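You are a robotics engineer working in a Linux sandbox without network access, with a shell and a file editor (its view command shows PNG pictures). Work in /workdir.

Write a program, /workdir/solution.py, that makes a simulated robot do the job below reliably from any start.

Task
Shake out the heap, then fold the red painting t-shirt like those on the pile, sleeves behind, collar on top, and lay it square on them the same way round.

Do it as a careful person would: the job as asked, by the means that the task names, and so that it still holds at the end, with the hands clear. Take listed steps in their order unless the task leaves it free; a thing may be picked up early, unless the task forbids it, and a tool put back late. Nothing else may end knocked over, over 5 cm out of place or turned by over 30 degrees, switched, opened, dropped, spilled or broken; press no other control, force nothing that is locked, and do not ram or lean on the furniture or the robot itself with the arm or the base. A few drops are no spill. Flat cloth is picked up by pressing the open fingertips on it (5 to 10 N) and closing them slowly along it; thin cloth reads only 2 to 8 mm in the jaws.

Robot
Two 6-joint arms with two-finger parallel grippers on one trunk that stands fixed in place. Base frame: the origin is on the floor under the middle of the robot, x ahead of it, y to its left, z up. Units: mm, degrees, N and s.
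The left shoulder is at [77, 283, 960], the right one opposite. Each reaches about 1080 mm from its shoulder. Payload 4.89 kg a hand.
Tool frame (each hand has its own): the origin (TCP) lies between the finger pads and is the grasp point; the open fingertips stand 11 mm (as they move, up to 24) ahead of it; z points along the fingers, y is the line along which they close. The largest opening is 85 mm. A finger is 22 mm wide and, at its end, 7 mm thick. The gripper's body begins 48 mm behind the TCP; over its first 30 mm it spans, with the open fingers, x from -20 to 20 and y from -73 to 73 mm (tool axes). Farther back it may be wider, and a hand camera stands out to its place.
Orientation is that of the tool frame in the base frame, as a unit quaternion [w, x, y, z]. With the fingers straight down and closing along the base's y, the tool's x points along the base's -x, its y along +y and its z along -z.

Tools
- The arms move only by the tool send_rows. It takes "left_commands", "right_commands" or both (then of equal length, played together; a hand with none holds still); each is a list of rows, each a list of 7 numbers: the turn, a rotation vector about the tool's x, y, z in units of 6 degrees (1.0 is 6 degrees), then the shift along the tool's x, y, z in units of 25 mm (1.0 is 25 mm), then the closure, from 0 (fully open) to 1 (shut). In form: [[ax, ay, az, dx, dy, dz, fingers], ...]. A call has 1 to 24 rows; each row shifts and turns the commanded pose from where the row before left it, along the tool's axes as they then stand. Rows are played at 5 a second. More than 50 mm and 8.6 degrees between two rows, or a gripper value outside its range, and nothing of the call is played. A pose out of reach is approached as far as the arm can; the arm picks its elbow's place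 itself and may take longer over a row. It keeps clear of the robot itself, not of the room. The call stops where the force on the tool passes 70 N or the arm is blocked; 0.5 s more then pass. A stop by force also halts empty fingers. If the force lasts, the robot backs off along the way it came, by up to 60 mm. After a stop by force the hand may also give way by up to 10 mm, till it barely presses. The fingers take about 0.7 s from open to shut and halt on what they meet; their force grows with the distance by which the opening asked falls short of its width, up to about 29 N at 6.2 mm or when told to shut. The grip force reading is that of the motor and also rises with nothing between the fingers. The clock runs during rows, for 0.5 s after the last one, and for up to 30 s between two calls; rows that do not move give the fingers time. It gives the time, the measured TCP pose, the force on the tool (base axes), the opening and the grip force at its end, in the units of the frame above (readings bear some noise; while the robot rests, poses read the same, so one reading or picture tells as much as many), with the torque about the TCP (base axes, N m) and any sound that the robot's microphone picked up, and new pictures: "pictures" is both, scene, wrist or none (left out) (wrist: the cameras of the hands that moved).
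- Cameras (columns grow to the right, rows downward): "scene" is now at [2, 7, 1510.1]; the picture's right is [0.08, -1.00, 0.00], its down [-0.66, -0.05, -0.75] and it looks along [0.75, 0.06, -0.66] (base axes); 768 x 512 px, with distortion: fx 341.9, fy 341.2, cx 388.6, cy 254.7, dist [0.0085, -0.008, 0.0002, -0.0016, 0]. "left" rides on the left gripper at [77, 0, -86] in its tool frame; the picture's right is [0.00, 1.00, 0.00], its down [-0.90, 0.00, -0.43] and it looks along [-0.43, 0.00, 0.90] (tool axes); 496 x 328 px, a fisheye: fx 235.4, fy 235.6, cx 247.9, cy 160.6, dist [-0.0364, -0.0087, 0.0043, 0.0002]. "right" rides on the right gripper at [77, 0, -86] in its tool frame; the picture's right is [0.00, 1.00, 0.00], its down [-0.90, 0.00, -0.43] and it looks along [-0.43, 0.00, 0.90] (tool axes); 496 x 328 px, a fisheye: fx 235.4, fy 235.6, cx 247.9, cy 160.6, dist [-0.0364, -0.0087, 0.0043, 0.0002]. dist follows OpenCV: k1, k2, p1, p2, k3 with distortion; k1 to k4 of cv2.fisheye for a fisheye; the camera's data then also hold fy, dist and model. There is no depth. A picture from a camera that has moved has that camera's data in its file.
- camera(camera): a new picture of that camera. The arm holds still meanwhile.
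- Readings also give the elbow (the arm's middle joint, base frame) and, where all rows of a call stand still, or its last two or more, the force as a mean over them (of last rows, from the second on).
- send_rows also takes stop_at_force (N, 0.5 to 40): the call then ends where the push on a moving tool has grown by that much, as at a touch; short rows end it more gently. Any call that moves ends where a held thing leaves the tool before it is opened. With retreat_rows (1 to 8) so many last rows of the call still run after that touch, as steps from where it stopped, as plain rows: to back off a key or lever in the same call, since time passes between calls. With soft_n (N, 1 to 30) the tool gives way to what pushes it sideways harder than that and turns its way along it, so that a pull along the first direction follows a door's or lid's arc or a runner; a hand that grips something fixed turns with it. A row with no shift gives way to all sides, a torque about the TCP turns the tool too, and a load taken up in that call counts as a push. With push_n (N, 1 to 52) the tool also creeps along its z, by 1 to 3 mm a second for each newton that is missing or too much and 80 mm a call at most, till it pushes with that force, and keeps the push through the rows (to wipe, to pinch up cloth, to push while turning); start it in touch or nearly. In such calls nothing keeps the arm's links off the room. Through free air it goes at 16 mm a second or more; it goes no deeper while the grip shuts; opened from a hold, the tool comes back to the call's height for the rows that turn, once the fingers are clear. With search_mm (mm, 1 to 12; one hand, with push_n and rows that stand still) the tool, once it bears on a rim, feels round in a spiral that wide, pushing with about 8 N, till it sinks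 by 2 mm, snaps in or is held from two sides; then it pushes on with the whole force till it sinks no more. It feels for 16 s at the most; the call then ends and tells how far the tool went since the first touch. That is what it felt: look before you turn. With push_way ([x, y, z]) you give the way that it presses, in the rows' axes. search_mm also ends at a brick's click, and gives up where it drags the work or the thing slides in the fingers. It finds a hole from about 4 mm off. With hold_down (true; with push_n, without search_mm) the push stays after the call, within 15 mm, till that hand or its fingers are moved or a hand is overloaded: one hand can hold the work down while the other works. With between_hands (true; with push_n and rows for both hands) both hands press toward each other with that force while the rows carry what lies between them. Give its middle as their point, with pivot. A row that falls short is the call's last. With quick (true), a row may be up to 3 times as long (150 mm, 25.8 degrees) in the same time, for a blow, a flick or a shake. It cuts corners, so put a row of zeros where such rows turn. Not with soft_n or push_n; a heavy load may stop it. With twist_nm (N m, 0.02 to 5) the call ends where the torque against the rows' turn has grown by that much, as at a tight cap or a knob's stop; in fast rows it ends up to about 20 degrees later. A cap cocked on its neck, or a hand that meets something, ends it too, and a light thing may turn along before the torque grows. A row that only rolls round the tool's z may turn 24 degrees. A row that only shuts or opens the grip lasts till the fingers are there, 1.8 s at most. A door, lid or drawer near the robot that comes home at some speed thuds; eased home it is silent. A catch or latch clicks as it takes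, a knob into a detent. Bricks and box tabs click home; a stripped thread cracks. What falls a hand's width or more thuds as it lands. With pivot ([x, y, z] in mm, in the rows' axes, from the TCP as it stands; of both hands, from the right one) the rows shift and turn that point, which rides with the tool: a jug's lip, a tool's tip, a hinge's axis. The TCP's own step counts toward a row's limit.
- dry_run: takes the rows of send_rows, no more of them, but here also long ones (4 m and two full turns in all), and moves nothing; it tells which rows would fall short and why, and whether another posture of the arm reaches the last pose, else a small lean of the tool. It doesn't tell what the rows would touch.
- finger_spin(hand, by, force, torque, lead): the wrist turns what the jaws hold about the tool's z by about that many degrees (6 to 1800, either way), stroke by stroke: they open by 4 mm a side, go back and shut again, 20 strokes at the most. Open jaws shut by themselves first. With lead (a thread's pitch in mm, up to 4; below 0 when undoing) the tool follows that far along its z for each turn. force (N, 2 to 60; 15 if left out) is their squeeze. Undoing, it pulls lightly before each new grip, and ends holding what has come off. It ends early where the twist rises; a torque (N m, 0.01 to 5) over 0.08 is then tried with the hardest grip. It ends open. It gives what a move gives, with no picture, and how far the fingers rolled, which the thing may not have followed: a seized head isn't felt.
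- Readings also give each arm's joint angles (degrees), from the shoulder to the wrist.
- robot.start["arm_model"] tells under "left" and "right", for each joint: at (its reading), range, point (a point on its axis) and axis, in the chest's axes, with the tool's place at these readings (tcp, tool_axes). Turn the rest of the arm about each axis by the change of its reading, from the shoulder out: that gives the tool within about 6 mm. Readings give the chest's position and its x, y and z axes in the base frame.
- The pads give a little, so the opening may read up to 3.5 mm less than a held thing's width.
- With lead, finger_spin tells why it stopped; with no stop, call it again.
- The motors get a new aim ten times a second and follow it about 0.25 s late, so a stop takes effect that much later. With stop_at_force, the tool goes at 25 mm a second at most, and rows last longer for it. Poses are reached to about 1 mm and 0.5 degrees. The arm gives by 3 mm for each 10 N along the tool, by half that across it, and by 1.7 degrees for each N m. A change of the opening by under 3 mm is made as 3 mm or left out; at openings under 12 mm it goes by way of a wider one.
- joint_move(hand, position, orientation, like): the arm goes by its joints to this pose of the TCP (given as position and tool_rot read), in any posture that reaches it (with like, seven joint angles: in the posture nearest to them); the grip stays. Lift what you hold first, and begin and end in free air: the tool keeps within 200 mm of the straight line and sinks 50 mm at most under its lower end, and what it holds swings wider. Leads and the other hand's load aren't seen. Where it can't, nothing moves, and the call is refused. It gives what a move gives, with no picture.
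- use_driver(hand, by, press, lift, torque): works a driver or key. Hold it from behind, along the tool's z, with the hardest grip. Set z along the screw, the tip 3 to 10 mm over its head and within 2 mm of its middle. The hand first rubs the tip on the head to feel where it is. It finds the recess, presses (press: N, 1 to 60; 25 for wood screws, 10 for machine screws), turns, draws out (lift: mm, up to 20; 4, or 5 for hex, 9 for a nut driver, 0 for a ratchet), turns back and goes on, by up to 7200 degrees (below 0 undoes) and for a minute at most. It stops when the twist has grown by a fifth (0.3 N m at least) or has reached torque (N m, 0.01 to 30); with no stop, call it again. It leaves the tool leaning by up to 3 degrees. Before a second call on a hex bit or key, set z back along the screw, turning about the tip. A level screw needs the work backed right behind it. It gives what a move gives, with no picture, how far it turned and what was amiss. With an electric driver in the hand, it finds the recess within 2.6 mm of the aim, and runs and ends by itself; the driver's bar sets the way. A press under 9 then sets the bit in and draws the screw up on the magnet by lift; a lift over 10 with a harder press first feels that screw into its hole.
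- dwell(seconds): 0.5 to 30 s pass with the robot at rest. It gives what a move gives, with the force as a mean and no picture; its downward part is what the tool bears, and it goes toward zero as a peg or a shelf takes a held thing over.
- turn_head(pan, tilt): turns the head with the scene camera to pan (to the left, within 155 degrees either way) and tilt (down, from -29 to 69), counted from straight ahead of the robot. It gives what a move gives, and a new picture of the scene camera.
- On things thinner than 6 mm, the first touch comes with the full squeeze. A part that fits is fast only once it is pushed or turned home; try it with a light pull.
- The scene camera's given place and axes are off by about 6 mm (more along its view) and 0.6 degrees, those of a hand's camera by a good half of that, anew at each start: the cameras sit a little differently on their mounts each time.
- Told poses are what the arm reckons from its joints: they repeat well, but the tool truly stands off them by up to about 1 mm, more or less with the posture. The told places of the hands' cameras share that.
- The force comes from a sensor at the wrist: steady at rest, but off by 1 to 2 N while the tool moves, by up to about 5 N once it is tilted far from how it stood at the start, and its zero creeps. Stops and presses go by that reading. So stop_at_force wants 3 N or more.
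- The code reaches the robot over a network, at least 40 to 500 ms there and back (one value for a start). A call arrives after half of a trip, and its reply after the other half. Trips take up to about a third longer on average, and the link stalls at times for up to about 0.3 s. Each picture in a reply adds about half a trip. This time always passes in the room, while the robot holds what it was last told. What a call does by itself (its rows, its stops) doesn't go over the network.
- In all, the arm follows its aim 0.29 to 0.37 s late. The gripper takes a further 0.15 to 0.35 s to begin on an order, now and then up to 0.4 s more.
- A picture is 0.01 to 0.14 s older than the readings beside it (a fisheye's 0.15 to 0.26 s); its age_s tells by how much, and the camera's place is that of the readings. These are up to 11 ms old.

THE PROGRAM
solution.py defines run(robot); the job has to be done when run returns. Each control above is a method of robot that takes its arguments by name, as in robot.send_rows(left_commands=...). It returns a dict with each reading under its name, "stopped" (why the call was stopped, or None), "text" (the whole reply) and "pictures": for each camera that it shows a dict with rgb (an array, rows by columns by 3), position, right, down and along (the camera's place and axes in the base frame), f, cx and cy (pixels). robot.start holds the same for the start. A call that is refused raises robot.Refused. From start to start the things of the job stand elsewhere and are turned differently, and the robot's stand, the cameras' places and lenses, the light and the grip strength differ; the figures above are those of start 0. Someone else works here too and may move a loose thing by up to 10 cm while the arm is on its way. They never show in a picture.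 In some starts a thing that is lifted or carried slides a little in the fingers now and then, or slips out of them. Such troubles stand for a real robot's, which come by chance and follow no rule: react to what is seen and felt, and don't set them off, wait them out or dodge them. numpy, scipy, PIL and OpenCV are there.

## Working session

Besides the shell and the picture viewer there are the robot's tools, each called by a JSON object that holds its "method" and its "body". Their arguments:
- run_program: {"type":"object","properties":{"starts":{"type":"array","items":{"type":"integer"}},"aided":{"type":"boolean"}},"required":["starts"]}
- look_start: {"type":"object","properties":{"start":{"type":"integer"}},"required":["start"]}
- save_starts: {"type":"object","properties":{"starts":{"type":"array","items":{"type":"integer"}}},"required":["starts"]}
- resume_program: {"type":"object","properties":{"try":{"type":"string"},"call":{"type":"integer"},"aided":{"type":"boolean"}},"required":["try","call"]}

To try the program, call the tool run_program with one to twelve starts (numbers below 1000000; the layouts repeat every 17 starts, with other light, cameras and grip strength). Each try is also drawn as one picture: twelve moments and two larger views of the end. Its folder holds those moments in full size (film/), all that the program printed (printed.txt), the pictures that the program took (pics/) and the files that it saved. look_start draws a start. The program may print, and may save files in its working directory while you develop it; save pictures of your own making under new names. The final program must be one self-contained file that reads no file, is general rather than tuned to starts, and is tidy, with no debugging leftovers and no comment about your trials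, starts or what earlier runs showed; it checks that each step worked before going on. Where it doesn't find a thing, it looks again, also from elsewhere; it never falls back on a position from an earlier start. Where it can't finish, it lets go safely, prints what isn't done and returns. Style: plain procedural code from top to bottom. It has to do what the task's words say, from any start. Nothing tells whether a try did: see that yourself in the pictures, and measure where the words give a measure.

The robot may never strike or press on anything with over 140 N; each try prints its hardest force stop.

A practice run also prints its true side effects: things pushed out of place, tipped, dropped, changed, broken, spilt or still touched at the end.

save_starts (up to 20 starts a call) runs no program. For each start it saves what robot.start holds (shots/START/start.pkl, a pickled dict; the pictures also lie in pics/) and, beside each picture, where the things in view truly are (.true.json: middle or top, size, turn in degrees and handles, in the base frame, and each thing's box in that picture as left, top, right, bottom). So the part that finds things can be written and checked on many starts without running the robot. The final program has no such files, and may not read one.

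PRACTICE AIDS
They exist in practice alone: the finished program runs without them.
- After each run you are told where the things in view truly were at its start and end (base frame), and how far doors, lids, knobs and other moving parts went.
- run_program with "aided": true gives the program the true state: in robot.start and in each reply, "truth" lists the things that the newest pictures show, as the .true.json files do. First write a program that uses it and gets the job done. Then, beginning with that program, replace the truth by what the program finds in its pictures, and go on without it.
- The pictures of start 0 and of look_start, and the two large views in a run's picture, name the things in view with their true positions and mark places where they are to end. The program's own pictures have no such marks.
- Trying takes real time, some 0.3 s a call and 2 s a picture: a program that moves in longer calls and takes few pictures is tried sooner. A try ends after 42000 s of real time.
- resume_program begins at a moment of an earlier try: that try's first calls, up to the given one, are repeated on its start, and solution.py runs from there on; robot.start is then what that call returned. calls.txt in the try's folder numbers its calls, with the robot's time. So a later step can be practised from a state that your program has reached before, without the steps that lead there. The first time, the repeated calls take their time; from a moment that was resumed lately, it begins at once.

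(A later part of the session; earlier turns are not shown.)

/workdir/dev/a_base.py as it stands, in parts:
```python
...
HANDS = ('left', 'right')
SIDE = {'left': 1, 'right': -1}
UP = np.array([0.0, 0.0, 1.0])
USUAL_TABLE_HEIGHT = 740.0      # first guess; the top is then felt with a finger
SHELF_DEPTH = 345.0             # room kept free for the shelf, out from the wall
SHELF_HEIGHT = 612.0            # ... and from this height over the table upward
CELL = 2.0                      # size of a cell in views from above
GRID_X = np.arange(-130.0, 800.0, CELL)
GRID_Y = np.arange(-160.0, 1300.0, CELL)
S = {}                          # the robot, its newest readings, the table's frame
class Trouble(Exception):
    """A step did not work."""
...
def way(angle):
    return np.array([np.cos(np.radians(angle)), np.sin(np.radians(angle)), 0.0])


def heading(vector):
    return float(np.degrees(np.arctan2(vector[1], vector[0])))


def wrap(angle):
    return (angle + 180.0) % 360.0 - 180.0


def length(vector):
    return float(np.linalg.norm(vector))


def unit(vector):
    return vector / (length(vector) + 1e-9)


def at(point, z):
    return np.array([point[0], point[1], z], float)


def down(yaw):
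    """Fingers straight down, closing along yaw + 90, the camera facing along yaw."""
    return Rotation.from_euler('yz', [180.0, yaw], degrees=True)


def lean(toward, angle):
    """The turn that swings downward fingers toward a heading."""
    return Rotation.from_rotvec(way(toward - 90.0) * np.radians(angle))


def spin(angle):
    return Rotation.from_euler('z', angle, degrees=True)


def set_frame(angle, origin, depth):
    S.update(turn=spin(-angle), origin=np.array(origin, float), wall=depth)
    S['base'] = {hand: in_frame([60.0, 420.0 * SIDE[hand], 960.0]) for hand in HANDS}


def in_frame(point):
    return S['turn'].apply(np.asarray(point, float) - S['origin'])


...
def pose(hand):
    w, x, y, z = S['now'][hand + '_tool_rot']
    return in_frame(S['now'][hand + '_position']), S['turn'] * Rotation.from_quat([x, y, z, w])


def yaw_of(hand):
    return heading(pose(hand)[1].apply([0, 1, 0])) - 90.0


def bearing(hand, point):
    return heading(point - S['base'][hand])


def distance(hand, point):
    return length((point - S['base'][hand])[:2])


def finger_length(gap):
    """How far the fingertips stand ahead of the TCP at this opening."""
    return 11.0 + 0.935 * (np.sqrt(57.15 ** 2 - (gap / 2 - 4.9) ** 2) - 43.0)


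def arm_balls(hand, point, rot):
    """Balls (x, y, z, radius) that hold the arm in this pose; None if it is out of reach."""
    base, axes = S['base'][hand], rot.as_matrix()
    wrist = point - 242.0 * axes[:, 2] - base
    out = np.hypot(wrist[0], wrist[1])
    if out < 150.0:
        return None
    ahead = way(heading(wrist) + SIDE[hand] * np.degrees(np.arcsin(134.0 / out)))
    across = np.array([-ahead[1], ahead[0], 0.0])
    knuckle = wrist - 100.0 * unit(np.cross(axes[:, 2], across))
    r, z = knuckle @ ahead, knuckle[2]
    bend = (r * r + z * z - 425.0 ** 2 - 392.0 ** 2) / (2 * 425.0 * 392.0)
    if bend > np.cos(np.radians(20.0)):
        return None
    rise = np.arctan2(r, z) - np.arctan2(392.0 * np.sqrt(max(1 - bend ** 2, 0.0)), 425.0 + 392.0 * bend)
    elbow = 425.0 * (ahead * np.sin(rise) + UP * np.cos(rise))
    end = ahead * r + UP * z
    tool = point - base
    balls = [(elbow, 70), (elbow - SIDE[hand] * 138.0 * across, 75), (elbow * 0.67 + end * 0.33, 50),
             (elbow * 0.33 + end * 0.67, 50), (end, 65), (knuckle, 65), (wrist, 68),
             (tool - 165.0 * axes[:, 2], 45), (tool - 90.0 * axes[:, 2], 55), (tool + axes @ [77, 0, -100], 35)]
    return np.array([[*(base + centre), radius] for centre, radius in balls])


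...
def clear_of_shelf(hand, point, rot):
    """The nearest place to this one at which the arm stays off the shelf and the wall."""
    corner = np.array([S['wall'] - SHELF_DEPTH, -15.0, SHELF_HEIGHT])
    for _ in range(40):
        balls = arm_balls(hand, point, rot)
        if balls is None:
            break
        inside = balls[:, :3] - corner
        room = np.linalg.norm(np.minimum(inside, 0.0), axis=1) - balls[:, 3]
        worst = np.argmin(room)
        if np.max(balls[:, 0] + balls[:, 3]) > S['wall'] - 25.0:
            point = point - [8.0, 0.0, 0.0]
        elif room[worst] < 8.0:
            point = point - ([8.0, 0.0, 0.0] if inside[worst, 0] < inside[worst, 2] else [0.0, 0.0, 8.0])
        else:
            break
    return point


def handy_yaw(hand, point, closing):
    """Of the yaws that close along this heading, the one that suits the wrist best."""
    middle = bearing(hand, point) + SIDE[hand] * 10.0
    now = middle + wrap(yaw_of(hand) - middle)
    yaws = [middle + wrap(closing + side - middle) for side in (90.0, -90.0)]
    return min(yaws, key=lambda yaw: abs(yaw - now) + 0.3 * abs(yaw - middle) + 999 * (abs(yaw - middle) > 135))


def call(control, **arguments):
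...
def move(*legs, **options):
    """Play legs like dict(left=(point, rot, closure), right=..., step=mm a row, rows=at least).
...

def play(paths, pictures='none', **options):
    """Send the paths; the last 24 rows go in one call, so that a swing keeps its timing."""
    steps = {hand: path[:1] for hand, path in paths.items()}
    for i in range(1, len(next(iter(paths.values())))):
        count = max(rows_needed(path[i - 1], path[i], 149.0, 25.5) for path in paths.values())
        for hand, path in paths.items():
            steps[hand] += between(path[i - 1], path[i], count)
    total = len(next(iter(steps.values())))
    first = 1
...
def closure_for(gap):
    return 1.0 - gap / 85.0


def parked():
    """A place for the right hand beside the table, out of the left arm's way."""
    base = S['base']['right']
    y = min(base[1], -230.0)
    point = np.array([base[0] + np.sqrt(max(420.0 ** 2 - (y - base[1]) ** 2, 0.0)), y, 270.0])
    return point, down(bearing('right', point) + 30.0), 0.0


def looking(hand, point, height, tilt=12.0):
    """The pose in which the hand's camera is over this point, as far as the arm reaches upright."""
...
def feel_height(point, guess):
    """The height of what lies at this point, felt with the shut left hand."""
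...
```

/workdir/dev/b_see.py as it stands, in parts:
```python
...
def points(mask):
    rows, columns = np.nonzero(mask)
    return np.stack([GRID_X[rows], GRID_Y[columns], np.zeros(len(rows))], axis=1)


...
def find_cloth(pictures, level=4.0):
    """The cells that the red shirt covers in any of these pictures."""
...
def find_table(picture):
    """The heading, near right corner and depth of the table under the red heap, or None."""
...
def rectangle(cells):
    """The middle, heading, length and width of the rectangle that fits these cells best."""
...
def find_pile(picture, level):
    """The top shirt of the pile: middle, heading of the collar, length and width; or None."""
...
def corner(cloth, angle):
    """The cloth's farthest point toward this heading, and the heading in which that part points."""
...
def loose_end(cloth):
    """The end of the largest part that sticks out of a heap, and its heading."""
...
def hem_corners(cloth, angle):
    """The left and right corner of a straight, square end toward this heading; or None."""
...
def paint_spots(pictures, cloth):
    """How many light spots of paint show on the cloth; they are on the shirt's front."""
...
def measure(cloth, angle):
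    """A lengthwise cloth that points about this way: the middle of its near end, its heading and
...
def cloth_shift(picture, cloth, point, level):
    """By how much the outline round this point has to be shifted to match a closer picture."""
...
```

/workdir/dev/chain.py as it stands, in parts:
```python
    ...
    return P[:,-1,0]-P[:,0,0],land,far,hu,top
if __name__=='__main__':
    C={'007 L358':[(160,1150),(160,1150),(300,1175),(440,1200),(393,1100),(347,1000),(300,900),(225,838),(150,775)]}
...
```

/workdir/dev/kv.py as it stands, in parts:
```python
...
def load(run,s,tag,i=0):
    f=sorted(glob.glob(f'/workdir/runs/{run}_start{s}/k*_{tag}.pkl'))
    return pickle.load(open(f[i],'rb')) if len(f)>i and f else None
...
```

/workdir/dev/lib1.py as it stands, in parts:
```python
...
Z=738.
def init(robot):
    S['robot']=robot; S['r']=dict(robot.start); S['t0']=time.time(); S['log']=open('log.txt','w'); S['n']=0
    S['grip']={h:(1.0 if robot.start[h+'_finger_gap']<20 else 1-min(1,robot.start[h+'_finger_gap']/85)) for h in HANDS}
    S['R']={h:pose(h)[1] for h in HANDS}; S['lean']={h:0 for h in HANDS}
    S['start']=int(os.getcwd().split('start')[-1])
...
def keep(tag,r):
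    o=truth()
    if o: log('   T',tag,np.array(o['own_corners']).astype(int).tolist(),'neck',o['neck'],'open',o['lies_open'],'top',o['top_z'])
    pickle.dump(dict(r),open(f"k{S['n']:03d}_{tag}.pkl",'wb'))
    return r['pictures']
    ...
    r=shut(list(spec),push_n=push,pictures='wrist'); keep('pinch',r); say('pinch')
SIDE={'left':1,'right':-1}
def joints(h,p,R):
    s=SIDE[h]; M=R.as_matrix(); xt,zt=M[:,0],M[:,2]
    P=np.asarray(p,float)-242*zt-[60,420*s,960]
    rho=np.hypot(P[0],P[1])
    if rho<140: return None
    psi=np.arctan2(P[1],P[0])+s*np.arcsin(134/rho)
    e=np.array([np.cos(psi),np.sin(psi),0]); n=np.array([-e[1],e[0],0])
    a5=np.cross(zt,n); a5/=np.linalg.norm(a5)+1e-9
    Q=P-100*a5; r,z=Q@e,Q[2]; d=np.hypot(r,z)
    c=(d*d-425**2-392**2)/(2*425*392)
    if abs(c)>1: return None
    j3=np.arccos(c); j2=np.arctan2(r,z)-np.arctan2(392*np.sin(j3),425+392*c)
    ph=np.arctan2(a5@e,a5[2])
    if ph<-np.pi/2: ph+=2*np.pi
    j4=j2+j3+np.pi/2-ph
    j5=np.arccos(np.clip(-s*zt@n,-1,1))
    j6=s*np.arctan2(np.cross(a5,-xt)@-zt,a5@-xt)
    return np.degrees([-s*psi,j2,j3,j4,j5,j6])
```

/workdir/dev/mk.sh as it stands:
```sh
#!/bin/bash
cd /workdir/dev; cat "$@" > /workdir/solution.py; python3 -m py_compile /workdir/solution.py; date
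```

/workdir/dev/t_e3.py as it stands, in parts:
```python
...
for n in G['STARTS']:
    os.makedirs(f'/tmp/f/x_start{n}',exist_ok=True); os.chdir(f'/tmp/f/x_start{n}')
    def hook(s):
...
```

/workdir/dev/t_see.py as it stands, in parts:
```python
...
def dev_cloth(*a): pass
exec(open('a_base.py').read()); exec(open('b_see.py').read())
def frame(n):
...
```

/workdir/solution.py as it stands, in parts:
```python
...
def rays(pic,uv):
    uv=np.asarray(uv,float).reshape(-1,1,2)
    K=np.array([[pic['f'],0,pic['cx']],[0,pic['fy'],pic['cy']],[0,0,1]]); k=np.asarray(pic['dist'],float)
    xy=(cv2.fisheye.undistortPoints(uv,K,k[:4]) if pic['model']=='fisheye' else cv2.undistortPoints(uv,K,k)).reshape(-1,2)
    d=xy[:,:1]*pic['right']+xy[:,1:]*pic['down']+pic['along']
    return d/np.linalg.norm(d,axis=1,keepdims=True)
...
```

```bash
cd /workdir/dev; python3 - <<'E'
s=open('a_base.py').read()
s=s.replace("""SHELF_DEPTH = 345.0             # room kept free for the shelf, out from the wall
SHELF_HEIGHT = 612.0            # ... and from this height over the table upward
""","""SHELF = (455.0, -15.0, 612.0)   # the arms keep out of the room beyond, left of and above this
""").replace("""    corner = np.array([S['wall'] - SHELF_DEPTH, -15.0, SHELF_HEIGHT])
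""","").replace("balls[:, :3] - corner","balls[:, :3] - SHELF").replace("S['wall'] - 25.0","S['wall'] - 10.0")
open('a_base.py','w').write(s)
E
cat > c_steps.py <<'E'
# ---------------------------------------------------------------- handling cloth

def hand_pictures(reply, hands):
    return [reply['pictures'][hand] for hand in hands]


def lifted(hands, height=110.0):
    return dict(step=50, **{hand: (at(pose(hand)[0], max(pose(hand)[0][2], height)),) for hand in hands})


def survey(middle, *before, level=4.0):
    """After these legs, look down on the cloth with both hands' cameras, one from each side."""
    views = {hand: looking(hand, middle + [0.0, 215.0 * SIDE[hand], 0.0], 395.0, tilt=0.0) for hand in HANDS}
    pictures = hand_pictures(move(*before, dict(step=110, **views), dict(rows=1), pictures='wrist'), HANDS)
    return find_cloth(pictures, level), pictures


def peer(point, height, *before):
    """After these legs, take a picture with the left hand's camera over this point."""
    reply = move(*before, dict(left=looking('left', point, height), step=110), dict(rows=1), pictures='wrist')
    return reply['pictures']['left']


def pinch_pose(hand, point, closing, gap, level):
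    """The pose with both fingertips on the cloth, turned and leaning as little as the reach needs."""
    poses = []
    for aside in (0.0, 15.0, -15.0, 30.0, -30.0, 45.0, -45.0, 60.0, -60.0, 90.0):
        yaw = handy_yaw(hand, point, closing + aside)
        outward = yaw if abs(wrap(yaw - bearing(hand, point))) < 90.0 else yaw + 180.0
        for angle in range(0, 49, 3):
            rot = lean(outward, angle) * down(yaw)
            place = at(point, level + 11.0 * np.sin(np.radians(angle))) - rot.apply([0, 0, finger_length(gap)])
            if all(arm_balls(hand, place - rot.apply([0, 0, back]), rot) is not None for back in (-15.0, 110.0)):
                poses.append((0.6 * abs(aside) + angle, aside, angle, place, rot))
                break
    if not poses:
        raise Trouble('the cloth is out of reach of the %s hand' % hand)
    dev_log('pose', hand, np.round(point[:2]), 'aside, lean', min(poses, key=lambda each: each[0])[1:3])  #dev
    return min(poses, key=lambda each: each[0])[1:]


def pinch(cloth, targets, gap=45.0, level=6.0, **others):
    """Pinch up the cloth at hand: (point, closing heading). Tells by how much each hand is turned aside."""
    poses = {hand: pinch_pose(hand, *target, gap, level) for hand, target in targets.items()}
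    above = {hand: (place - rot.apply([0, 0, 110.0]), rot, closure_for(gap)) for hand, (_, _, place, rot) in poses.items()}
    reply = move(dict(step=110, **above, **others), dict(rows=1), pictures='wrist')
    near, touch = {}, {}
    for hand, (_, _, place, rot) in poses.items():
        shift = cloth_shift(reply['pictures'][hand], cloth, targets[hand][0], min(level, 12.0))
        if shift is None:
            raise Trouble('the cloth is no longer where it was seen')
        near[hand], touch[hand] = (place + shift - rot.apply([0, 0, 18.0]),), (place + shift,)
    move(dict(step=48, **near), dict(step=18, **touch))
    upright = [hand for hand in targets if poses[hand][1] < 10]
    for hands in [upright] + [[hand] for hand in targets if hand not in upright]:
        if hands:
            press = {} if hands is upright else dict(push_way=poses[hands[0]][3].inv().apply(-UP).tolist())
            call('send_rows', push_n=7.0, pictures='none', **press,
                 **{hand + '_commands': [[0, 0, 0, 0, 0, 0, 1.0]] for hand in hands})
    for hand in targets:
        S['pressed'][hand], S['closure'][hand] = 4.0, 1.0
    check_hold(targets)
    return {hand: poses[hand][0] for hand in targets}


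def check_hold(hands):
    for hand in hands:
        if S['now'][hand + '_finger_gap'] < 0.8:
            raise Trouble('the %s hand holds no cloth' % hand)


def opened(hands, gap=36.0):
    return dict(rows=1, **{hand: (None, None, closure_for(gap)) for hand in hands})


def near_line():
    """The nearest line across the table on which both hands can work in comfort."""
    for x in np.arange(35.0, 300.0, 5.0):
        ends = {hand: np.array([x, S['middle'] + 165.0 * SIDE[hand], 0.0]) for hand in HANDS}
        if all(distance(hand, end) > 305.0 and S['turn'].inv().apply(end)[0] + S['origin'][0] > 310.0
               for hand, end in ends.items()):
            break
    return x


def swing_and_lay(middle, angle, hang, turns=None, slack=0.0):
    """Lift the cloth by both hands, swing it out and lay it down so that it reaches from
    the hands, which end on either side of middle, toward angle. Then look at it."""
    line = pose('left')[0] - pose('right')[0]
    span = min(length(line), 480.0) - slack
    yaws = {}
    for hand in HANDS:
        turned = yaw_of(hand) + wrap(angle + 90.0 - heading(line)) + (turns[hand] if turns else 0.0)
        centre = bearing(hand, middle + way(angle + 90.0) * SIDE[hand] * span / 2)
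        yaws[hand] = centre + np.clip(wrap(turned - centre), -145.0, 145.0)

    def both(ahead, z, tilt, **pace):
        return dict(**pace, **{hand: (at(middle + way(angle) * ahead + way(angle + 90.0) * SIDE[hand] * span / 2, z),
                                      lean(angle, tilt) * down(yaws[hand])) for hand in HANDS})

    top, fast = hang + 28.0, dict(step=149, turn=25)
    move(dict(step=45, **{hand: (pose(hand)[0] + UP * 40.0,) for hand in HANDS}), both(285.0, top, 30.0, step=70), dict(rows=2),
         both(0.0, top, 0.0, rows=2, **fast), dict(rows=1),
         both(285.0, top + 10.0, 30.0, rows=2, **fast), dict(rows=1),
         both(240.0, max(top - 265.0, 130.0), 25.0, rows=2, **fast), both(160.0, max(top - 380.0, 70.0), 16.0, **fast),
         both(55.0, 44.0, 6.0, **fast), both(0.0, 34.0, 0.0, step=35))
    check_hold(HANDS)
    return survey(middle + way(angle) * hang / 2, opened(HANDS), lifted(HANDS))


def turn_over(ends, toward, heights, turns, level):
    """Legs that carry the held edges over in an arc to their ends, let go and stroke them flat."""
    starts = {hand: pose(hand) for hand in ends}
    tilt = OPT['tilt']
    finals = {}
    for hand, end in ends.items():
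        roll = lean(90.0 * SIDE[hand] + toward + 180.0, OPT['spread']) if abs(wrap(toward)) < 45.0 and len(ends) == 2 else spin(0)
        rot = lean(toward + 180.0, tilt) * roll * down(yaw_of(hand) + turns[hand])
        finals[hand] = (at(end, level + 0.4 * tilt) - rot.apply([0, 0, finger_length(0.0)]), rot)
    count = 9
    legs = []
    for t in np.arange(1, count + 1) / count:
        s = 0.5 * t + 0.25 * (1 - np.cos(np.pi * t))
        leg = dict(step=100)
        for hand, (place, rot) in finals.items():
            turning = Slerp([0, 1], Rotation.concatenate([starts[hand][1], rot]))
            rise = heights[hand] * max(np.sin(np.pi * t), 0.0) ** 0.8
            leg[hand] = (starts[hand][0] + (place - starts[hand][0]) * s + UP * rise, turning(s))
        legs.append(leg)
    stroke = way(toward) * OPT['stroke']
    return legs + [opened(ends), dict(step=18, **{hand: (place + stroke,) for hand, (place, _) in finals.items()}),
                   dict(step=45, **{hand: (place + stroke - rot.apply([0, 0, 85.0]),) for hand, (place, rot) in finals.items()})]


# ---------------------------------------------------------------- the steps

def find_work():
    """Find the table, feel its height, and find the pile on it. Tells where the heap lies."""
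    picture = S['now']['pictures']['scene']
    set_frame(0.0, [0.0, 0.0, 0.0], 1e4)
    table = find_table(picture)
    for pan, tilt in ((0, 50), (-30, 45), (30, 45), (-60, 40), (60, 40)):
        if table is None:
            picture = call('turn_head', pan=pan, tilt=tilt)['pictures']['scene']
            table = find_table(picture)
    if table is None:
        raise Trouble('found no table with a red shirt on it')
    set_frame(*table)
    heap = points(find_cloth([picture], 50.0)).mean(axis=0)
    lower = dict(step=70, **{hand: (pose(hand)[0] - [30.0, 0.0, 55.0],) for hand in HANDS})
    move(lower, dict(left=looking('left', [220.0, 650.0], 400.0), right=parked(), step=110))
    for y in (650.0, 950.0, 350.0):
        pile = find_pile(peer(np.array([220.0, y, 0.0]), 400.0), 36.0)
        if pile:
            break
    else:
        raise Trouble('found no pile of folded shirts')
    spot = np.array([pile['middle'][0] + 60.0, pile['middle'][1] - 235.0, 0.0])
    felt = feel_height(spot, 0.0)
    dev_log('table felt', round(felt + S['origin'][2], 1), 'gap', S['now']['left_finger_gap'], S['now']['left_force'])  #dev
    felt = 738.0 - S['origin'][2]  #dev
    set_frame(table[0], table[1] + UP * felt, table[2])
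    move(lifted(['left'], 190.0))
    S['pile_top'] = feel_height(pile['middle'], 50.0)
    dev_log('pile felt', round(S['pile_top'], 1), S['now']['left_force'])  #dev
    S['pile_top'] = 43.0  #dev
    S['pile'] = find_pile(peer(pile['middle'], 400.0, lifted(['left'], 150.0)), S['pile_top'] - 10.0) or pile
    side = abs(np.sin(np.radians(pile['angle']))) * pile['length'] + abs(np.cos(np.radians(pile['angle']))) * pile['width']
    S['middle'] = float(np.clip(S['pile']['middle'][1] - side / 2 - 255.0, 255.0, 280.0))
    S['near'] = near_line()
    dev_log('middle', S['middle'], 'near', S['near'])  #dev
    return heap


def shake_out(cloth, tip, angle):
    """Lift the shirt by this tip with the left hand, shake it, and take its lowest tip with the right."""
    pinch(cloth, dict(left=(tip - way(angle) * 22.0, angle + 90.0)), gap=60.0, right=parked())
    spot = np.array([S['near'] + 110.0, 110.0, 0.0])
    while distance('left', spot) > 760.0 and spot[1] < 230.0:
        spot[1] += 10.0
    rot = down(bearing('left', spot) + np.clip(wrap(yaw_of('left') - bearing('left', spot)), -60.0, 60.0))
    shakes = [dict(left=(at(spot, 585.0 + dz) + [dx, 0.0, 0.0],), step=149, rows=rows)
              for dx, dz, rows in [(0, -120, 1), (0, 20, 1), (0, -120, 1), (0, 20, 1), (0, -120, 1), (0, 0, 1)]]
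    move(dict(left=(at(pose('left')[0] * 0.6 + spot * 0.4, 250.0),), step=70), dict(left=(at(spot, 585.0), rot), step=90),
         *shakes, dict(rows=2))
    check_hold(['left'])
    dev_mark('hang')  #dev
    left = way(90.0)
    view = looking('right', spot + left * 20.0, 340.0, tilt=0.0)
    reply = move(dict(left=(at(spot, 500.0),), step=45), dict(left=(at(spot + left * 260.0, 275.0),), step=60),
                 dict(left=(at(spot + left * 420.0, 170.0),), right=view, step=110, rows=4), dict(rows=2), pictures='wrist')
    check_hold(['left'])
    dev_mark('drag')  #dev
    cloth = find_cloth(hand_pictures(reply, ['right']))
    tip, angle = corner(cloth, -90.0)
    tip, angle = dev_check('h0', tip, angle, (0,))  #dev
    pinch(cloth, dict(right=(tip - way(angle) * 22.0, angle + 90.0)), gap=50.0)


def spread_out():
    """Held by two tips, lay the shirt down and take new hold till its hem lies at the far side."""
    for attempt in range(3):
        middle = np.array([S['near'], 235.0, 0.0])
        if attempt == 0:
            slant = np.clip((distance('right', middle + [335.0, -90.0, 0.0]) - 950.0) / 7.0, 0.0, 16.0)
            middle -= [slant * 1.2, slant * 1.5, 0.0]
        else:
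            slant = 0.0
            middle[0] -= 35.0
        dev_mark('diag' if attempt == 0 else 'sleeves')  #dev
        cloth, pictures = swing_and_lay(middle, -slant, 350.0 if attempt == 0 else 375.0, slack=10.0)
        hem = hem_corners(cloth, -slant)
        if hem:
            return cloth, pictures, hem
        side = np.sign((corner(cloth, -slant)[0] - middle) @ way(90.0 - slant)) or 1.0
        far, held = corner(cloth, side * 25.0 - slant), corner(cloth, -side * 105.0 - slant)
        tips = dict(zip(HANDS, (far, held) if side > 0 else (held, far)))
        tips = dict(left=dev_check('s2', *tips['left'], (2,)), right=dev_check('s3', *tips['right'], (3,)))  #dev
        pinch(cloth, {hand: (tip - way(angle) * 24.0, angle + 90.0) for hand, (tip, angle) in tips.items()}, gap=50.0)
    raise Trouble('the hem did not come to lie open')


def lay_by_hem(cloth, hem, outward):
    """Take both corners of the hem and lay the shirt down smooth, the hem at the near side."""
    across = unit(hem[0] - hem[1])
    ahead = way(outward)
    aside = pinch(cloth, {hand: (point - across * SIDE[hand] * 20.0 - ahead * 13.0, outward) for hand, point in zip(HANDS, hem)})
    dev_mark('flat')  #dev
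    return swing_and_lay(np.array([S['near'], S['middle'], 0.0]), 0.0, 462.0, {hand: -2.0 * aside[hand] for hand in HANDS})


def fold_side(cloth, shape, side):
    """Fold one side of the shirt, with its sleeve, onto its back."""
    origin, angle, size, slices = shape
    ahead, outward = way(angle), way(angle + 90.0 * side)
    fold = min(S['pile']['width'] + 5.0, 215.0) / 2 + 10.0
    far = min(HANDS, key=lambda hand: distance(hand, origin + ahead * size * 0.7) - (150.0 if hand == 'left' else 0.0))
    near = 'right' if far == 'left' else 'left'

    def sleeve(cloth):
        tip = corner(cloth & beyond(origin + ahead * size * 0.45, angle), angle + 80.0 * side)[0]
        point = tip - outward * 24.0 - ahead * 10.0
        return point, point + outward * (2 * fold + 10.0 - (tip + point - 2 * origin) @ outward)

    def hem(cloth):
        tip = corner(cloth & ~beyond(origin + ahead * size * 0.3, angle), angle + 125.0 * side)[0]
        point = tip - outward * 13.0 + ahead * 22.0
        return point, origin + ahead * 22.0 + outward * (2 * fold - 175.0 - 2.0)

    def reach(hand, job):
        return max(distance(hand, point) for point in job)

    def carry(cloth, jobs, **others):
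        aside = pinch(cloth, {hand: (job[0], angle + 90.0) for hand, job in jobs.items()}, **others)
        heights = {hand: 22.0 + 0.2 * length(job[1] - job[0]) for hand, job in jobs.items()}
        legs = turn_over({hand: job[1] for hand, job in jobs.items()}, angle - 90.0 * side, heights,
                         {hand: -2.0 * aside[hand] for hand in jobs}, 17.0)
        return survey(origin + ahead * size / 2, *legs, level=8.0)[0]

    dev_mark('sideL' if side > 0 else 'sideR')  #dev
    if OPT['two'] and reach(near, hem(cloth)) < 935.0 and reach(far, sleeve(cloth)) < 935.0:
        return carry(cloth, {far: sleeve(cloth), near: hem(cloth)})
    for part in (sleeve, hem):
        job = part(cloth)
        hand = min(HANDS, key=lambda hand: reach(hand, job) + (150.0 if SIDE[hand] != side else 0.0) + 999.0 * (reach(hand, job) > 925.0))
        other = 'right' if hand == 'left' else 'left'
        aside = parked() if other == 'right' else (pose('left')[0] + [-60.0, 160.0, 0.0],)
        cloth = carry(cloth, {hand: job}, **{other: aside})
    return cloth


def beyond(point, angle):
    """The cells that lie beyond this point toward this heading."""
    ahead = way(angle)
    return (GRID_X[:, None] - point[0]) * ahead[0] + (GRID_Y - point[1]) * ahead[1] > 0


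def fold_in_half(cloth, angle):
    """Carry the hem up to the shoulders, so that the shirt gets the pile's length."""
    origin, angle, size, slices = measure(cloth, angle)
    dev_shape('strip', origin, angle, size, slices)  #dev
    ahead, left = way(angle), way(angle + 90.0)
    edges = dict(zip(HANDS, np.median(slices[:5, 1:], axis=0)))
    grips = {}
    for hand in HANDS:
        across = edges[hand] - SIDE[hand] * 20.0
        cells = points(cloth) - origin
        start = np.percentile(cells[abs(cells @ left - across) < 12.0] @ ahead, 0.5)
        grips[hand] = origin + ahead * (start + 14.0) + left * across
    aside = pinch(cloth, {hand: (point, angle) for hand, point in grips.items()}, gap=50.0, level=11.0)
    crease = size - (S['pile']['length'] + 10.0)
    ends = {hand: origin + ahead * (2 * (crease - 15.0) - 8.0) + left * ((point - origin) @ left) for hand, point in grips.items()}
    back = 0.0
    while any(distance(hand, end - ahead * back) > 985.0 for hand, end in ends.items()):
        back += 10.0
    if back:
        move(dict(step=25, **{hand: (pose(hand)[0] + UP * 12.0,) for hand in HANDS}),
             dict(step=30, **{hand: (pose(hand)[0] + UP * 15.0 - ahead * (back + 10.0),) for hand in HANDS}))
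    dev_mark('half')  #dev
    legs = turn_over({hand: end - ahead * back for hand, end in ends.items()}, angle, {hand: OPT['arch'] for hand in HANDS},
                     {hand: -2.0 * aside[hand] for hand in HANDS}, 28.0)
    middle = origin + ahead * (crease + 70.0 - back)
    views = dict(left=looking('left', middle, 360.0), right=parked(), step=110)
    picture = move(*legs, views, dict(rows=1), pictures='wrist')['pictures']['left']
    return find_cloth([picture], 14.0), angle


def lay_on_pile(cloth, angle, pile):
    """Pinch the folded shirt at its fold, lift it, turn it round and draw it onto the pile, collar up."""
    origin, angle, size, slices = measure(cloth, angle)
    dev_shape('packet', origin, angle, size, slices)  #dev
    gap = OPT['gap']
    point = origin + way(angle) * (gap / 2 - OPT['outside'])
    aside = pinch(cloth, dict(left=(point, angle)), gap=gap, level=24.0)['left']
    start, yaw = pose('left')[0], yaw_of('left')
    ahead, top = way(pile['angle']), S['pile_top']
    end = pile['middle'] - ahead * (size / 2 - OPT['spring'])
    turn = wrap(pile['angle'] - angle - 2.0 * aside)
    turn += 180.0 if wrap(yaw - bearing('left', start)) + bearing('left', start) + turn < bearing('left', end) else -180.0
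    over = at(end + ahead * (size + 10.0), top + size + 45.0)
    lift = at(start + way(angle) * 90.0, size + 85.0)
    legs = [dict(left=(start + UP * 60.0 + way(angle) * 15.0,), step=30), dict(left=(lift,), step=45)]
    legs += [dict(left=(lift + (over - lift) * t, down(yaw + turn * t)), step=45, turn=13) for t in (0.5, 1.0)]
    move(*legs, dict(rows=2))
    check_hold(['left'])
    dev_mark('carry', True)  #dev
    tilt = min(OPT['lay_tilt'], max(distance('left', end) - 300.0, 0.0) / 4.0)
    rot = lean(pile['angle'], tilt) * down(yaw + turn)
    tips = rot.apply([0, 0, finger_length(0.0)])
    move(dict(left=(at(end + ahead * (size + 30.0), top + size - 50.0),), step=35),
         dict(left=(at(end + ahead * 45.0, top + 30.0 + 0.4 * tilt) - tips, rot), step=28),
         dict(left=(at(end, top + 16.0 + 0.4 * tilt) - tips,), step=18))
    dev_mark('laid', True)  #dev
    place = pose('left')[0] - ahead * OPT['lay_stroke']
    dev_mark('end')  #dev
    picture = peer(pile['middle'], 420.0, opened(['left'], gap), dict(left=(place,), step=15), dict(left=(place - rot.apply([0, 0, 90.0]),), step=30))
    return find_cloth([picture], top + 16.0)


def do_job():
    heap = find_work()
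    dev_mark('heap')  #dev
    cloth = find_cloth([peer(heap + [40.0, 0.0, 0.0], 345.0)], 10.0)
    shake_out(cloth, *loose_end(cloth))
    cloth, pictures, hem = spread_out()
    dev_log('spots', paint_spots(pictures, cloth))  #dev
    cloth, pictures = lay_by_hem(cloth, hem, heading(hem[0] - hem[1]) - 90.0)
    shape = measure(cloth, 0.0)
    dev_log('spots', paint_spots(pictures, cloth), 'area', cloth.sum() * CELL ** 2)  #dev
    dev_shape('flat', *shape)  #dev
    if shape[2] < 420.0:
        hem = hem_corners(cloth, 180.0)
        if hem:
            cloth, pictures = lay_by_hem(cloth, hem[::-1], heading(hem[1] - hem[0]) + 90.0)
            shape = measure(cloth, 0.0)
            dev_shape('flat', *shape)  #dev
    for side in (-1, 1):
        cloth = fold_side(cloth, shape, side)
    cloth, angle = fold_in_half(cloth, shape[1])
    cloth = lay_on_pile(cloth, angle, S['pile'])
    dev_final(cloth)  #dev


def run(robot):
    S.update(robot=robot, now=dict(robot.start), pressed={hand: 0.0 for hand in HANDS},
             closure={hand: max(closure_for(robot.start[hand + '_finger_gap']), 0.0) for hand in HANDS})
    dev_run(do_job)  #dev
E
cat > z_dev.py <<'E'

# ---- development hooks
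import os,time,pickle,traceback
D={'n':0,'tag':'start'}
OPT=dict(tilt=0.0,stroke=28.0,spread=10.0,two=True,arch=130.0,gap=65.0,outside=10.0,spring=15.0,lay_tilt=0.0,lay_stroke=0.0)
def dev_log(*a):
    print(*a,file=D['log'],flush=True)
def dev_truth(name='red'):
    t=S['now'].get('truth') or []
    return [o for o in t if o['name'].startswith(name)]
def dev_reply(control,arguments,r):
    D['n']+=1; now=S['now']
    extra=[l for l in r['text'].split('\n') if l and not l.startswith(('left_','right_','chest','head pan','time_s','left joints','right joints'))]
    rows=len(arguments.get('left_commands') or arguments.get('right_commands') or [])
    dev_log(f"#{D['n']} {D['tag']} {control[:4]}{rows}{'P' if 'push_n' in arguments else ''} real {time.time()-D['t0']:.0f} sim {now['time_s']}",*[f"{h[0]}:{np.round(pose(h)[0]).astype(int).tolist()} g{now[h+'_finger_gap']} f{now[h+'_grasp_force']} F{np.round(now[h+'_force']).astype(int).tolist()}" for h in HANDS],'STOP '+str(r['stopped']) if r['stopped'] else '',' | '.join(extra)[:200])
    if r.get('pictures'):
        for o in dev_truth():
            dev_log('   T',[np.round(in_frame(k)).astype(int).tolist() for k in o['own_corners']],'neck',np.round(in_frame(o['neck'])).astype(int).tolist(),'open',o['lies_open'],'top',o['top_z']-738)
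        if not D.get('fake'): pickle.dump(dict(r,frame=(-np.degrees(S['turn'].as_rotvec()[2]),S['origin'],S['wall'])),open(f"k{D['n']:03d}_{D['tag']}.pkl",'wb'))
def dev_mark(tag,shot=False):
    D['tag']=tag
    if shot and 'carry'==tag:
        p=np.array([S['pile']['middle'][0]-60,S['pile']['middle'][1]-420,200.])
        call('camera',camera='scene'); call('camera',camera='left')
    elif shot: call('camera',camera='left')
def dev_guard(hand,p,q,need):
    if length(p-q)>1 or need>45: dev_log('   guard',hand,p.round(),(q-p).round(),'lean',need)
def dev_cloth(pictures,level,cloth): D['cloth']=cloth
def dev_check(name,tip,angle,idx):
    o=dev_truth()
    if o and not D.get('fake'):
        K=[in_frame(k) for k in o[0]['own_corners']]; d=[length((k-tip)[:2]) for k in K]
        dev_log('check',name,tip.round(),round(angle),'dist',np.round(d))
    return tip,angle
def dev_shape(name,origin,angle,size,slices):
    dev_log('shape',name,origin.round()[:2],round(angle,1),'len',round(size),'\n     L',slices[::2,1].round().astype(int).tolist(),'\n     R',slices[::2,2].round().astype(int).tolist())
def dev_final(cloth):
    p=S['pile']; m,a,l,w=rectangle(points(cloth)); d=m-p['middle']
    s='final off %.0f %.0f turn %.0f size %.0f x %.0f fill %.2f'%(d@way(p['angle']),d@way(p['angle']+90),wrap(a-p['angle']),l,w,cloth.sum()*CELL**2/l/w)
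    dev_log(s); print(s)
    for o in dev_truth('folded'): dev_log('   pile truth',in_frame(o['centre']).round(),o['yaw']+90+np.degrees(S['turn'].as_rotvec()[2]))
    D['tag']='side'
    move(dict(left=(at(p['middle']+[0,-200,0],230.),lean(90,35)*down(90.)),step=110),dict(rows=1),pictures='both')
def dev_run(job):
    D['log']=open('log.txt','w'); D['t0']=time.time(); D['start']=int(os.getcwd().split('start')[-1])
    OPT.update(VARIANTS.get(D['start'],{})); dev_log(OPT)
    try: job()
    except Exception:
        dev_log(traceback.format_exc()); print(D['tag'],traceback.format_exc().strip().split('\n')[-1][:200])
        try: D['tag']='fail'; call('camera',camera='scene')
        except Exception: pass
E
cat > fake.py <<'E'
import pickle,json,sys,os,numpy as np,cv2
from scipy.spatial.transform import Rotation as Rot
exec(open('/workdir/dev/lib1.py').read().split("SIDE={'left'")[0].split('def init')[0]); SIDE={'left':1,'right':-1}
exec('def joints'+open('/workdir/dev/lib1.py').read().split('def joints')[1])
class Refused(Exception): pass
SH=np.array([(0,25),(60,0),(155,48),(271,134),(207,217),(172,206),(175,456)],float); SH=np.vstack([SH,SH[::-1]*[-1,1]])
def segdist(a,b,c,d):
    t=np.linspace(0,1,8)[:,None]; P=a+(b-a)*t; Q=c+(d-c)*t
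    return np.linalg.norm(P[:,None]-Q[None],axis=2).min()
class Fake:
    Refused=Refused
    def __init__(s,n,G):
        s.G=G; s.n=n; s.start=pickle.load(open(f'/workdir/shots/{n%17}/start.pkl','rb'))
        s.tr=json.load(open(f'/workdir/shots/{n%17}/pics/000_scene.true.json'))['things']+json.load(open(f'/workdir/shots/{n%17}/pics/000_left.true.json'))['things']
        s.r=dict(s.start); s.r['text']=''; s.poly=None; s.cmd={}; s.minarm=1e9; s.bad=[]; s.last={}; s.rays={}; s.minshelf=1e9
    def world(s,released):
        G=s.G; tag=G['D']['tag']; way=G['way']; S=G['S']
        L,R=G['pose']('left')[0],G['pose']('right')[0]
        def put(o,a,pts): return np.array([o+way(a)*x+way(a+90)*y for x,y in pts])[:,:2]
        if s.poly is None:
            o=[x for x in s.tr if x['name'].startswith('red')][0]; c=G['in_frame'](o['centre']); k=G['in_frame'](o['own_corners'][2]); a=G['heading'](k-c)
            s.poly=put(c,a,[(70,-35),(125,-35),(125,35),(70,35),(40,100),(-60,95),(-90,0),(-60,-95),(40,-100)])
            ps=[x for x in s.tr if x['name'].startswith('folded')]
            if ps: o=max(ps,key=lambda x:x['centre'][2]); s.pile=(G['in_frame'](o['centre']),o['yaw']+90+np.degrees(S['turn'].as_rotvec()[2]))
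            else: s.pile=(np.array([170+s.n*5,640+(s.n%3)*40,0.]),[-22,22][s.n%2])
        if tag=='hang' and L[2]<200: s.poly=put(L,90,[(0,0),(-200,60),(-380,50),(-470,10),(-380,-50),(-200,-60)])
        if released:
            P={h:G['in_frame'](p) for h,p in s.rel.items()}
            if tag in('diag','sleeves','flat'):
                m=(P['left']+P['right'])/2; a=G['heading'](P['left']-P['right'])-90; s.m,s.a=m,a
                if tag=='diag': s.poly=put(m,a,[(0,255),(170,215),(260,135),(325,-100),(225,-125),(205,-95),(0,-255)])
                if tag=='sleeves': s.poly=put(m,a,[(0,250),(90,215),(90,172),(350,175),(350,-175),(90,-172),(90,-215),(0,-250)])
                if tag=='flat': s.poly=put(m,a,[(450-d,b) for b,d in SH]); s.lim=[-999,999]; s.hl=[-999,999]
            if tag in('sideL','sideR'):
                i=int(tag=='sideL'); sg=1 if i else -1
                for p in P.values():
                    if (p-s.m)@way(s.a)>200: s.lim[i]=105*sg
                    else: s.hl[i]=105*sg
                s.poly=put(s.m,s.a,[(450-d,np.clip(b,*(s.lim if d<300 else s.hl))) for b,d in SH])
            if tag=='half':
                m=(P['left']+P['right'])/2; s.poly=put(m,s.a,[(50,105),(50,-105),(-190,-105),(-190,105)])
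            if tag=='end': s.poly=put(P['left'],s.pile[1],[(-15,105),(-15,-105),(225,-105),(225,105)])
    def render(s,h):
        G=s.G; pic=dict(s.start['pictures'][h])
        if h=='scene': return pic
        p=np.array(s.r[h+'_position']); q=s.r[h+'_tool_rot']; R=Rot.from_quat([*q[1:],q[0]])
        pic.update(position=p+R.apply([77,0,-86]),right=R.apply([0,1,0]),down=R.apply([-0.9026,0,-0.4305]),along=R.apply([-0.4305,0,0.9026]))
        if h not in s.rays:
            uv=np.stack(np.meshgrid(np.arange(496.),np.arange(328.)),-1).reshape(-1,1,2); K=np.array([[pic['f'],0,pic['cx']],[0,pic['fy'],pic['cy']],[0,0,1]])
            s.rays[h]=cv2.fisheye.undistortPoints(uv,K,np.array(pic['dist'][:4],float)).reshape(328,496,2)
        xy=s.rays[h]; A=G['S']['turn'].apply(np.array([pic['right'],pic['down'],pic['along']])); d=xy[...,:1]*A[0]+xy[...,1:]*A[1]+A[2]; o=G['in_frame'](pic['position'])
        tex=np.zeros((1100,1700,3),np.uint8)+120; tex[200:1000,200:1500]=(200,175,125)
        def px(P): return np.round(np.asarray(P)[:,1::-1]+200).astype(np.int32)
        def samp(t,z):
            P=o+d*((z-o[2])/np.minimum(d[...,2:],-0.01)); return cv2.remap(t,(P[...,1]+200).astype(np.float32),(P[...,0]+200).astype(np.float32),cv2.INTER_LINEAR)
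        end=G['D']['tag'] in('end','side')
        t2=np.zeros_like(tex); c,a=s.pile; way=G['way']
        cv2.fillPoly(t2,[px([c+way(a)*x+way(a+90)*y for x,y in((113,105),(113,-105),(-113,-105),(-113,105))])],(100,165,110))
        cv2.ellipse(t2,tuple(px([c+way(a)*113])[0].tolist()),(60,60),-a,180,360,(80,135,90),12)
        cv2.fillPoly(t2 if end else tex,[px(s.poly)],(175,75,65))
        im=samp(tex,5); i2=samp(t2,59 if end else 34); m=i2.max(2)>60; im[m]=i2[m]
        g=s.r[h+'_finger_gap']; x=int(20+g*1.0)
        for sg in (-1,1): cv2.fillPoly(im,[np.array([(248+sg*x,205),(248+sg*(x+25),205),(248+sg*(x+130),328),(248+sg*(x-10),328)])],(40,40,40))
        pic['rgb']=im; return pic
    def rep(s,dt,cams=(),released=False,stopped=None):
        s.r['time_s']=round(s.r['time_s']+dt+0.8,1); s.G['S']['now'].update(s.r); s.world(released)
        s.r['pictures']={c:s.render(c) for c in cams}; s.r['stopped']=stopped
        return dict(s.r)
    def send_rows(s,left_commands=None,right_commands=None,quick=False,pictures='none',push_n=None,stop_at_force=None,**k):
        cm={h:r for h,r in (('left',left_commands),('right',right_commands)) if r}; n=len(next(iter(cm.values()))); G=s.G
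        assert all(1<=len(r)<=24 and len(r)==n for r in cm.values())
        st={}; s.rel={}; stopped=None
        for h in SIDE:
            q=s.r[h+'_tool_rot']; st[h]=[np.array(s.r[h+'_position']),Rot.from_quat([*q[1:],q[0]])]
            if h in cm and h in s.cmd: st[h][0]=s.cmd.pop(h)
        for i in range(n):
            for h,rows in cm.items():
                r=rows[i]; p,R=st[h]; m=3 if quick else 1
                if np.linalg.norm(r[3:6])*25>50*m or np.linalg.norm(r[:3])*6>8.6*m or not 0<=r[6]<=1: raise Refused(str(r))
                p=p+R.apply(np.array(r[3:6])*25); R=R*Rot.from_rotvec(np.radians(np.array(r[:3])*6)); st[h]=[p,R]
                j=joints(h,p,R); tag=G['D']['tag']
                if j is None or j[2]<5 or j[2]>160 or abs(j[5])>170 or j[1]>110 or j[1]<-90 or abs(j[0])>165 or not 12<j[4]<168: s.bad.append((tag,h,G['in_frame'](p).round().tolist(),None if j is None else j.round().tolist()))
                elif h in s.last and np.abs(j-s.last[h]).max()>42: s.bad.append((tag,h,'jump',(j-s.last[h]).round().tolist()))
                if j is not None: s.last[h]=j
                if s.r[h+'_finger_gap']<6 and r[6]<0.9 and tag not in('start',): s.rel[h]=p
                s.r[h+'_finger_gap']=max(3,85*(1-r[6]))
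            B={h:G['arm_balls'](h,G['in_frame'](st[h][0]),G['S']['turn']*st[h][1]) for h in SIDE}
            if B['left'] is not None and B['right'] is not None:
                a,b=B['left'],B['right']; d=(np.linalg.norm(a[:,None,:3]-b[None,:,:3],axis=2)-a[:,None,3]-b[None,:,3]).min()
                if d<s.minarm: s.minarm=d; s.armtag=G['D']['tag']
            if stop_at_force and i==n-2: stopped='force'; break
        for h in cm:
            p,R=st[h]; q=R.as_quat(); s.r[h+'_position']=p.tolist(); s.r[h+'_tool_rot']=[q[3],*q[:3]]
            if push_n: s.cmd[h]=p+R.apply([0,0,4])
        return s.rep(0.2*n+(2 if push_n else 0),{'none':[],'wrist':list(cm),'both':list(cm)+['scene'],'scene':['scene']}[pictures],bool(s.rel),stopped)
    def camera(s,camera): return s.rep(-0.5,[camera])
    def turn_head(s,**k): return s.rep(0.5,['scene'])
    def dwell(s,seconds): return s.rep(seconds)
if __name__=='__main__':
    for n in [int(a) for a in sys.argv[1:]] or range(17):
        G={}; exec(open('/workdir/solution.py').read(),G); G['D']['fake']=True
        os.makedirs(f'/tmp/f/x_start{n}',exist_ok=True); os.chdir(f'/tmp/f/x_start{n}')
        r=Fake(n,G); print(n,end=' '); G['run'](r)
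        print('    t',r.r['time_s'],'calls',G['D']['n'],'arms',round(r.minarm),r.armtag,'near',G['S'].get('near'),'bad',len(r.bad),r.bad[:2])
E
echo "VARIANTS={}" > v.py; ./mk.sh a_base.py b_see.py c_steps.py z_dev.py v.py; time python3 fake.py
```

```text
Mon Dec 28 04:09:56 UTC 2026
0 final off 3 7 turn 0 size 246 x 216 fill 0.95
    t 131.5 calls 52 arms -31 sideL near 35.0 bad 2 [('end', 'left', [173.0, 681.0, 265.0], [-29.0, 11.0, 102.0, 121.0, 94.0, 174.0]), ('end', 'left', 'jump', [2.0, 1.0, -4.0, -3.0, 3.0, -336.0])]
1 final off 2 6 turn -1 size 245 x 216 fill 0.94
    t 131.1 calls 52 arms -36 sideL near 75.0 bad 3 [('end', 'left', [151.0, 629.0, 283.0], [-40.0, -13.0, 123.0, 119.0, 95.0, -172.0]), ('side', 'left', [175.0, 575.0, 290.0], [-23.0, -5.0, 114.0, 106.0, 110.0, -172.0])]
2 final off 3 -2 turn -5 size 245 x 217 fill 0.94
    t 131.9 calls 52 arms -76 sideR near 35.0 bad 2 [('side', 'left', [180.0, 631.0, 300.0], [0.0, 39.0, 56.0, 100.0, 105.0, -175.0]), ('side', 'left', 'jump', [2.0, -1.0, 4.0, 2.0, 4.0, 342.0])]
3 final off 2 -6 turn 0 size 243 x 213 fill 0.96
    t 132.1 calls 52 arms -77 sideR near 35.0 bad 1 [('end', 'left', [162.0, 586.0, 283.0], [-3.0, 27.0, 77.0, 114.0, 94.0, -178.0])]
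4 final off 2 4 turn -3 size 246 x 219 fill 0.93
    t 130.5 calls 52 arms -28 sideL near 110.0 bad 1 [('end', 'left', [136.0, 644.0, 287.0], [-40.0, -25.0, 130.0, 114.0, 95.0, -171.0])]
5 final off 2 5 turn 6 size 243 x 214 fill 0.96
    t 131.1 calls 52 arms -9 sideL near 65.0 bad 1 [('end', 'left', [159.0, 672.0, 265.0], [-27.0, -25.0, 132.0, 115.0, 95.0, -177.0])]
6 final off 2 7 turn 2 size 242 x 212 fill 0.98
    t 129.5 calls 51 arms 34 sideL near 100.0 bad 4 [('diag', 'right', [127.0, 7.0, 39.0], [11.0, 0.0, 160.0, 162.0, 92.0, -30.0]), ('diag', 'right', [100.0, 7.0, 34.0], [14.0, 1.0, 160.0, 161.0, 90.0, -27.0])]
7 final off 1 12 turn 12 size 249 x 222 fill 0.91
    t 130.9 calls 52 arms -30 sideL near 35.0 bad 0 []
8 final off 2 10 turn 1 size 245 x 217 fill 0.94
    t 129.9 calls 51 arms -33 sideL near 165.0 bad 2 [('side', 'left', [210.0, 615.0, 290.0], [-30.0, -13.0, 121.0, 108.0, 110.0, -178.0]), ('side', 'left', 'jump', [4.0, 1.0, 1.0, 1.0, 4.0, 345.0])]
9 final off 2 7 turn 9 size 246 x 219 fill 0.93
    t 131.9 calls 52 arms -24 sideR near 110.0 bad 3 [('sleeves', 'right', [75.0, 27.0, 34.0], [-25.0, -1.0, 162.0, 161.0, 90.0, 47.0]), ('sleeves', 'right', [75.0, 27.0, 34.0], [-25.0, -1.0, 162.0, 161.0, 90.0, 47.0])]
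10 final off 2 7 turn 7 size 244 x 216 fill 0.95
    t 130.9 calls 52 arms -29 sideL near 35.0 bad 0 []
11 final off 2 -8 turn 0 size 245 x 217 fill 0.94
    t 147.1 calls 57 arms -35 sideR near 35.0 bad 1 [('side', 'left', [220.0, 563.0, 290.0], [-32.0, 11.0, 98.0, 109.0, 110.0, 180.0])]
12 final off 2 -6 turn 1 size 246 x 216 fill 0.94
    t 129.9 calls 52 arms -26 sideL near 115.0 bad 2 [('sleeves', 'left', [80.0, 443.0, 34.0], [-17.0, 1.0, 160.0, 161.0, 90.0, -111.0]), ('sleeves', 'left', [80.0, 443.0, 34.0], [-17.0, 1.0, 160.0, 161.0, 90.0, -111.0])]
13 flat Trouble: a place is out of reach of the right arm
    t 73.1 calls 30 arms 143 diag near 35.0 bad 0 []
14 final off 2 5 turn 0 size 242 x 214 fill 0.97
    t 130.7 calls 52 arms -19 sideL near 90.0 bad 1 [('end', 'left', [136.0, 613.0, 271.0], [-29.0, -28.0, 134.0, 114.0, 95.0, -179.0])]
15 final off 2 -8 turn -4 size 240 x 209 fill 1.00
    t 131.3 calls 52 arms -23 sideL near 35.0 bad 2 [('end', 'left', [199.0, 589.0, 246.0], [-22.0, -1.0, 117.0, 123.0, 94.0, 171.0]), ('end', 'left', 'jump', [2.0, 1.0, -3.0, -2.0, 2.0, -339.0])]
16 final off 1 -10 turn -9 size 245 x 217 fill 0.94
    t 130.9 calls 52 arms -34 sideL near 155.0 bad 0 []
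real	0m30.821s
user	0m30.410s
sys	0m2.567s
```

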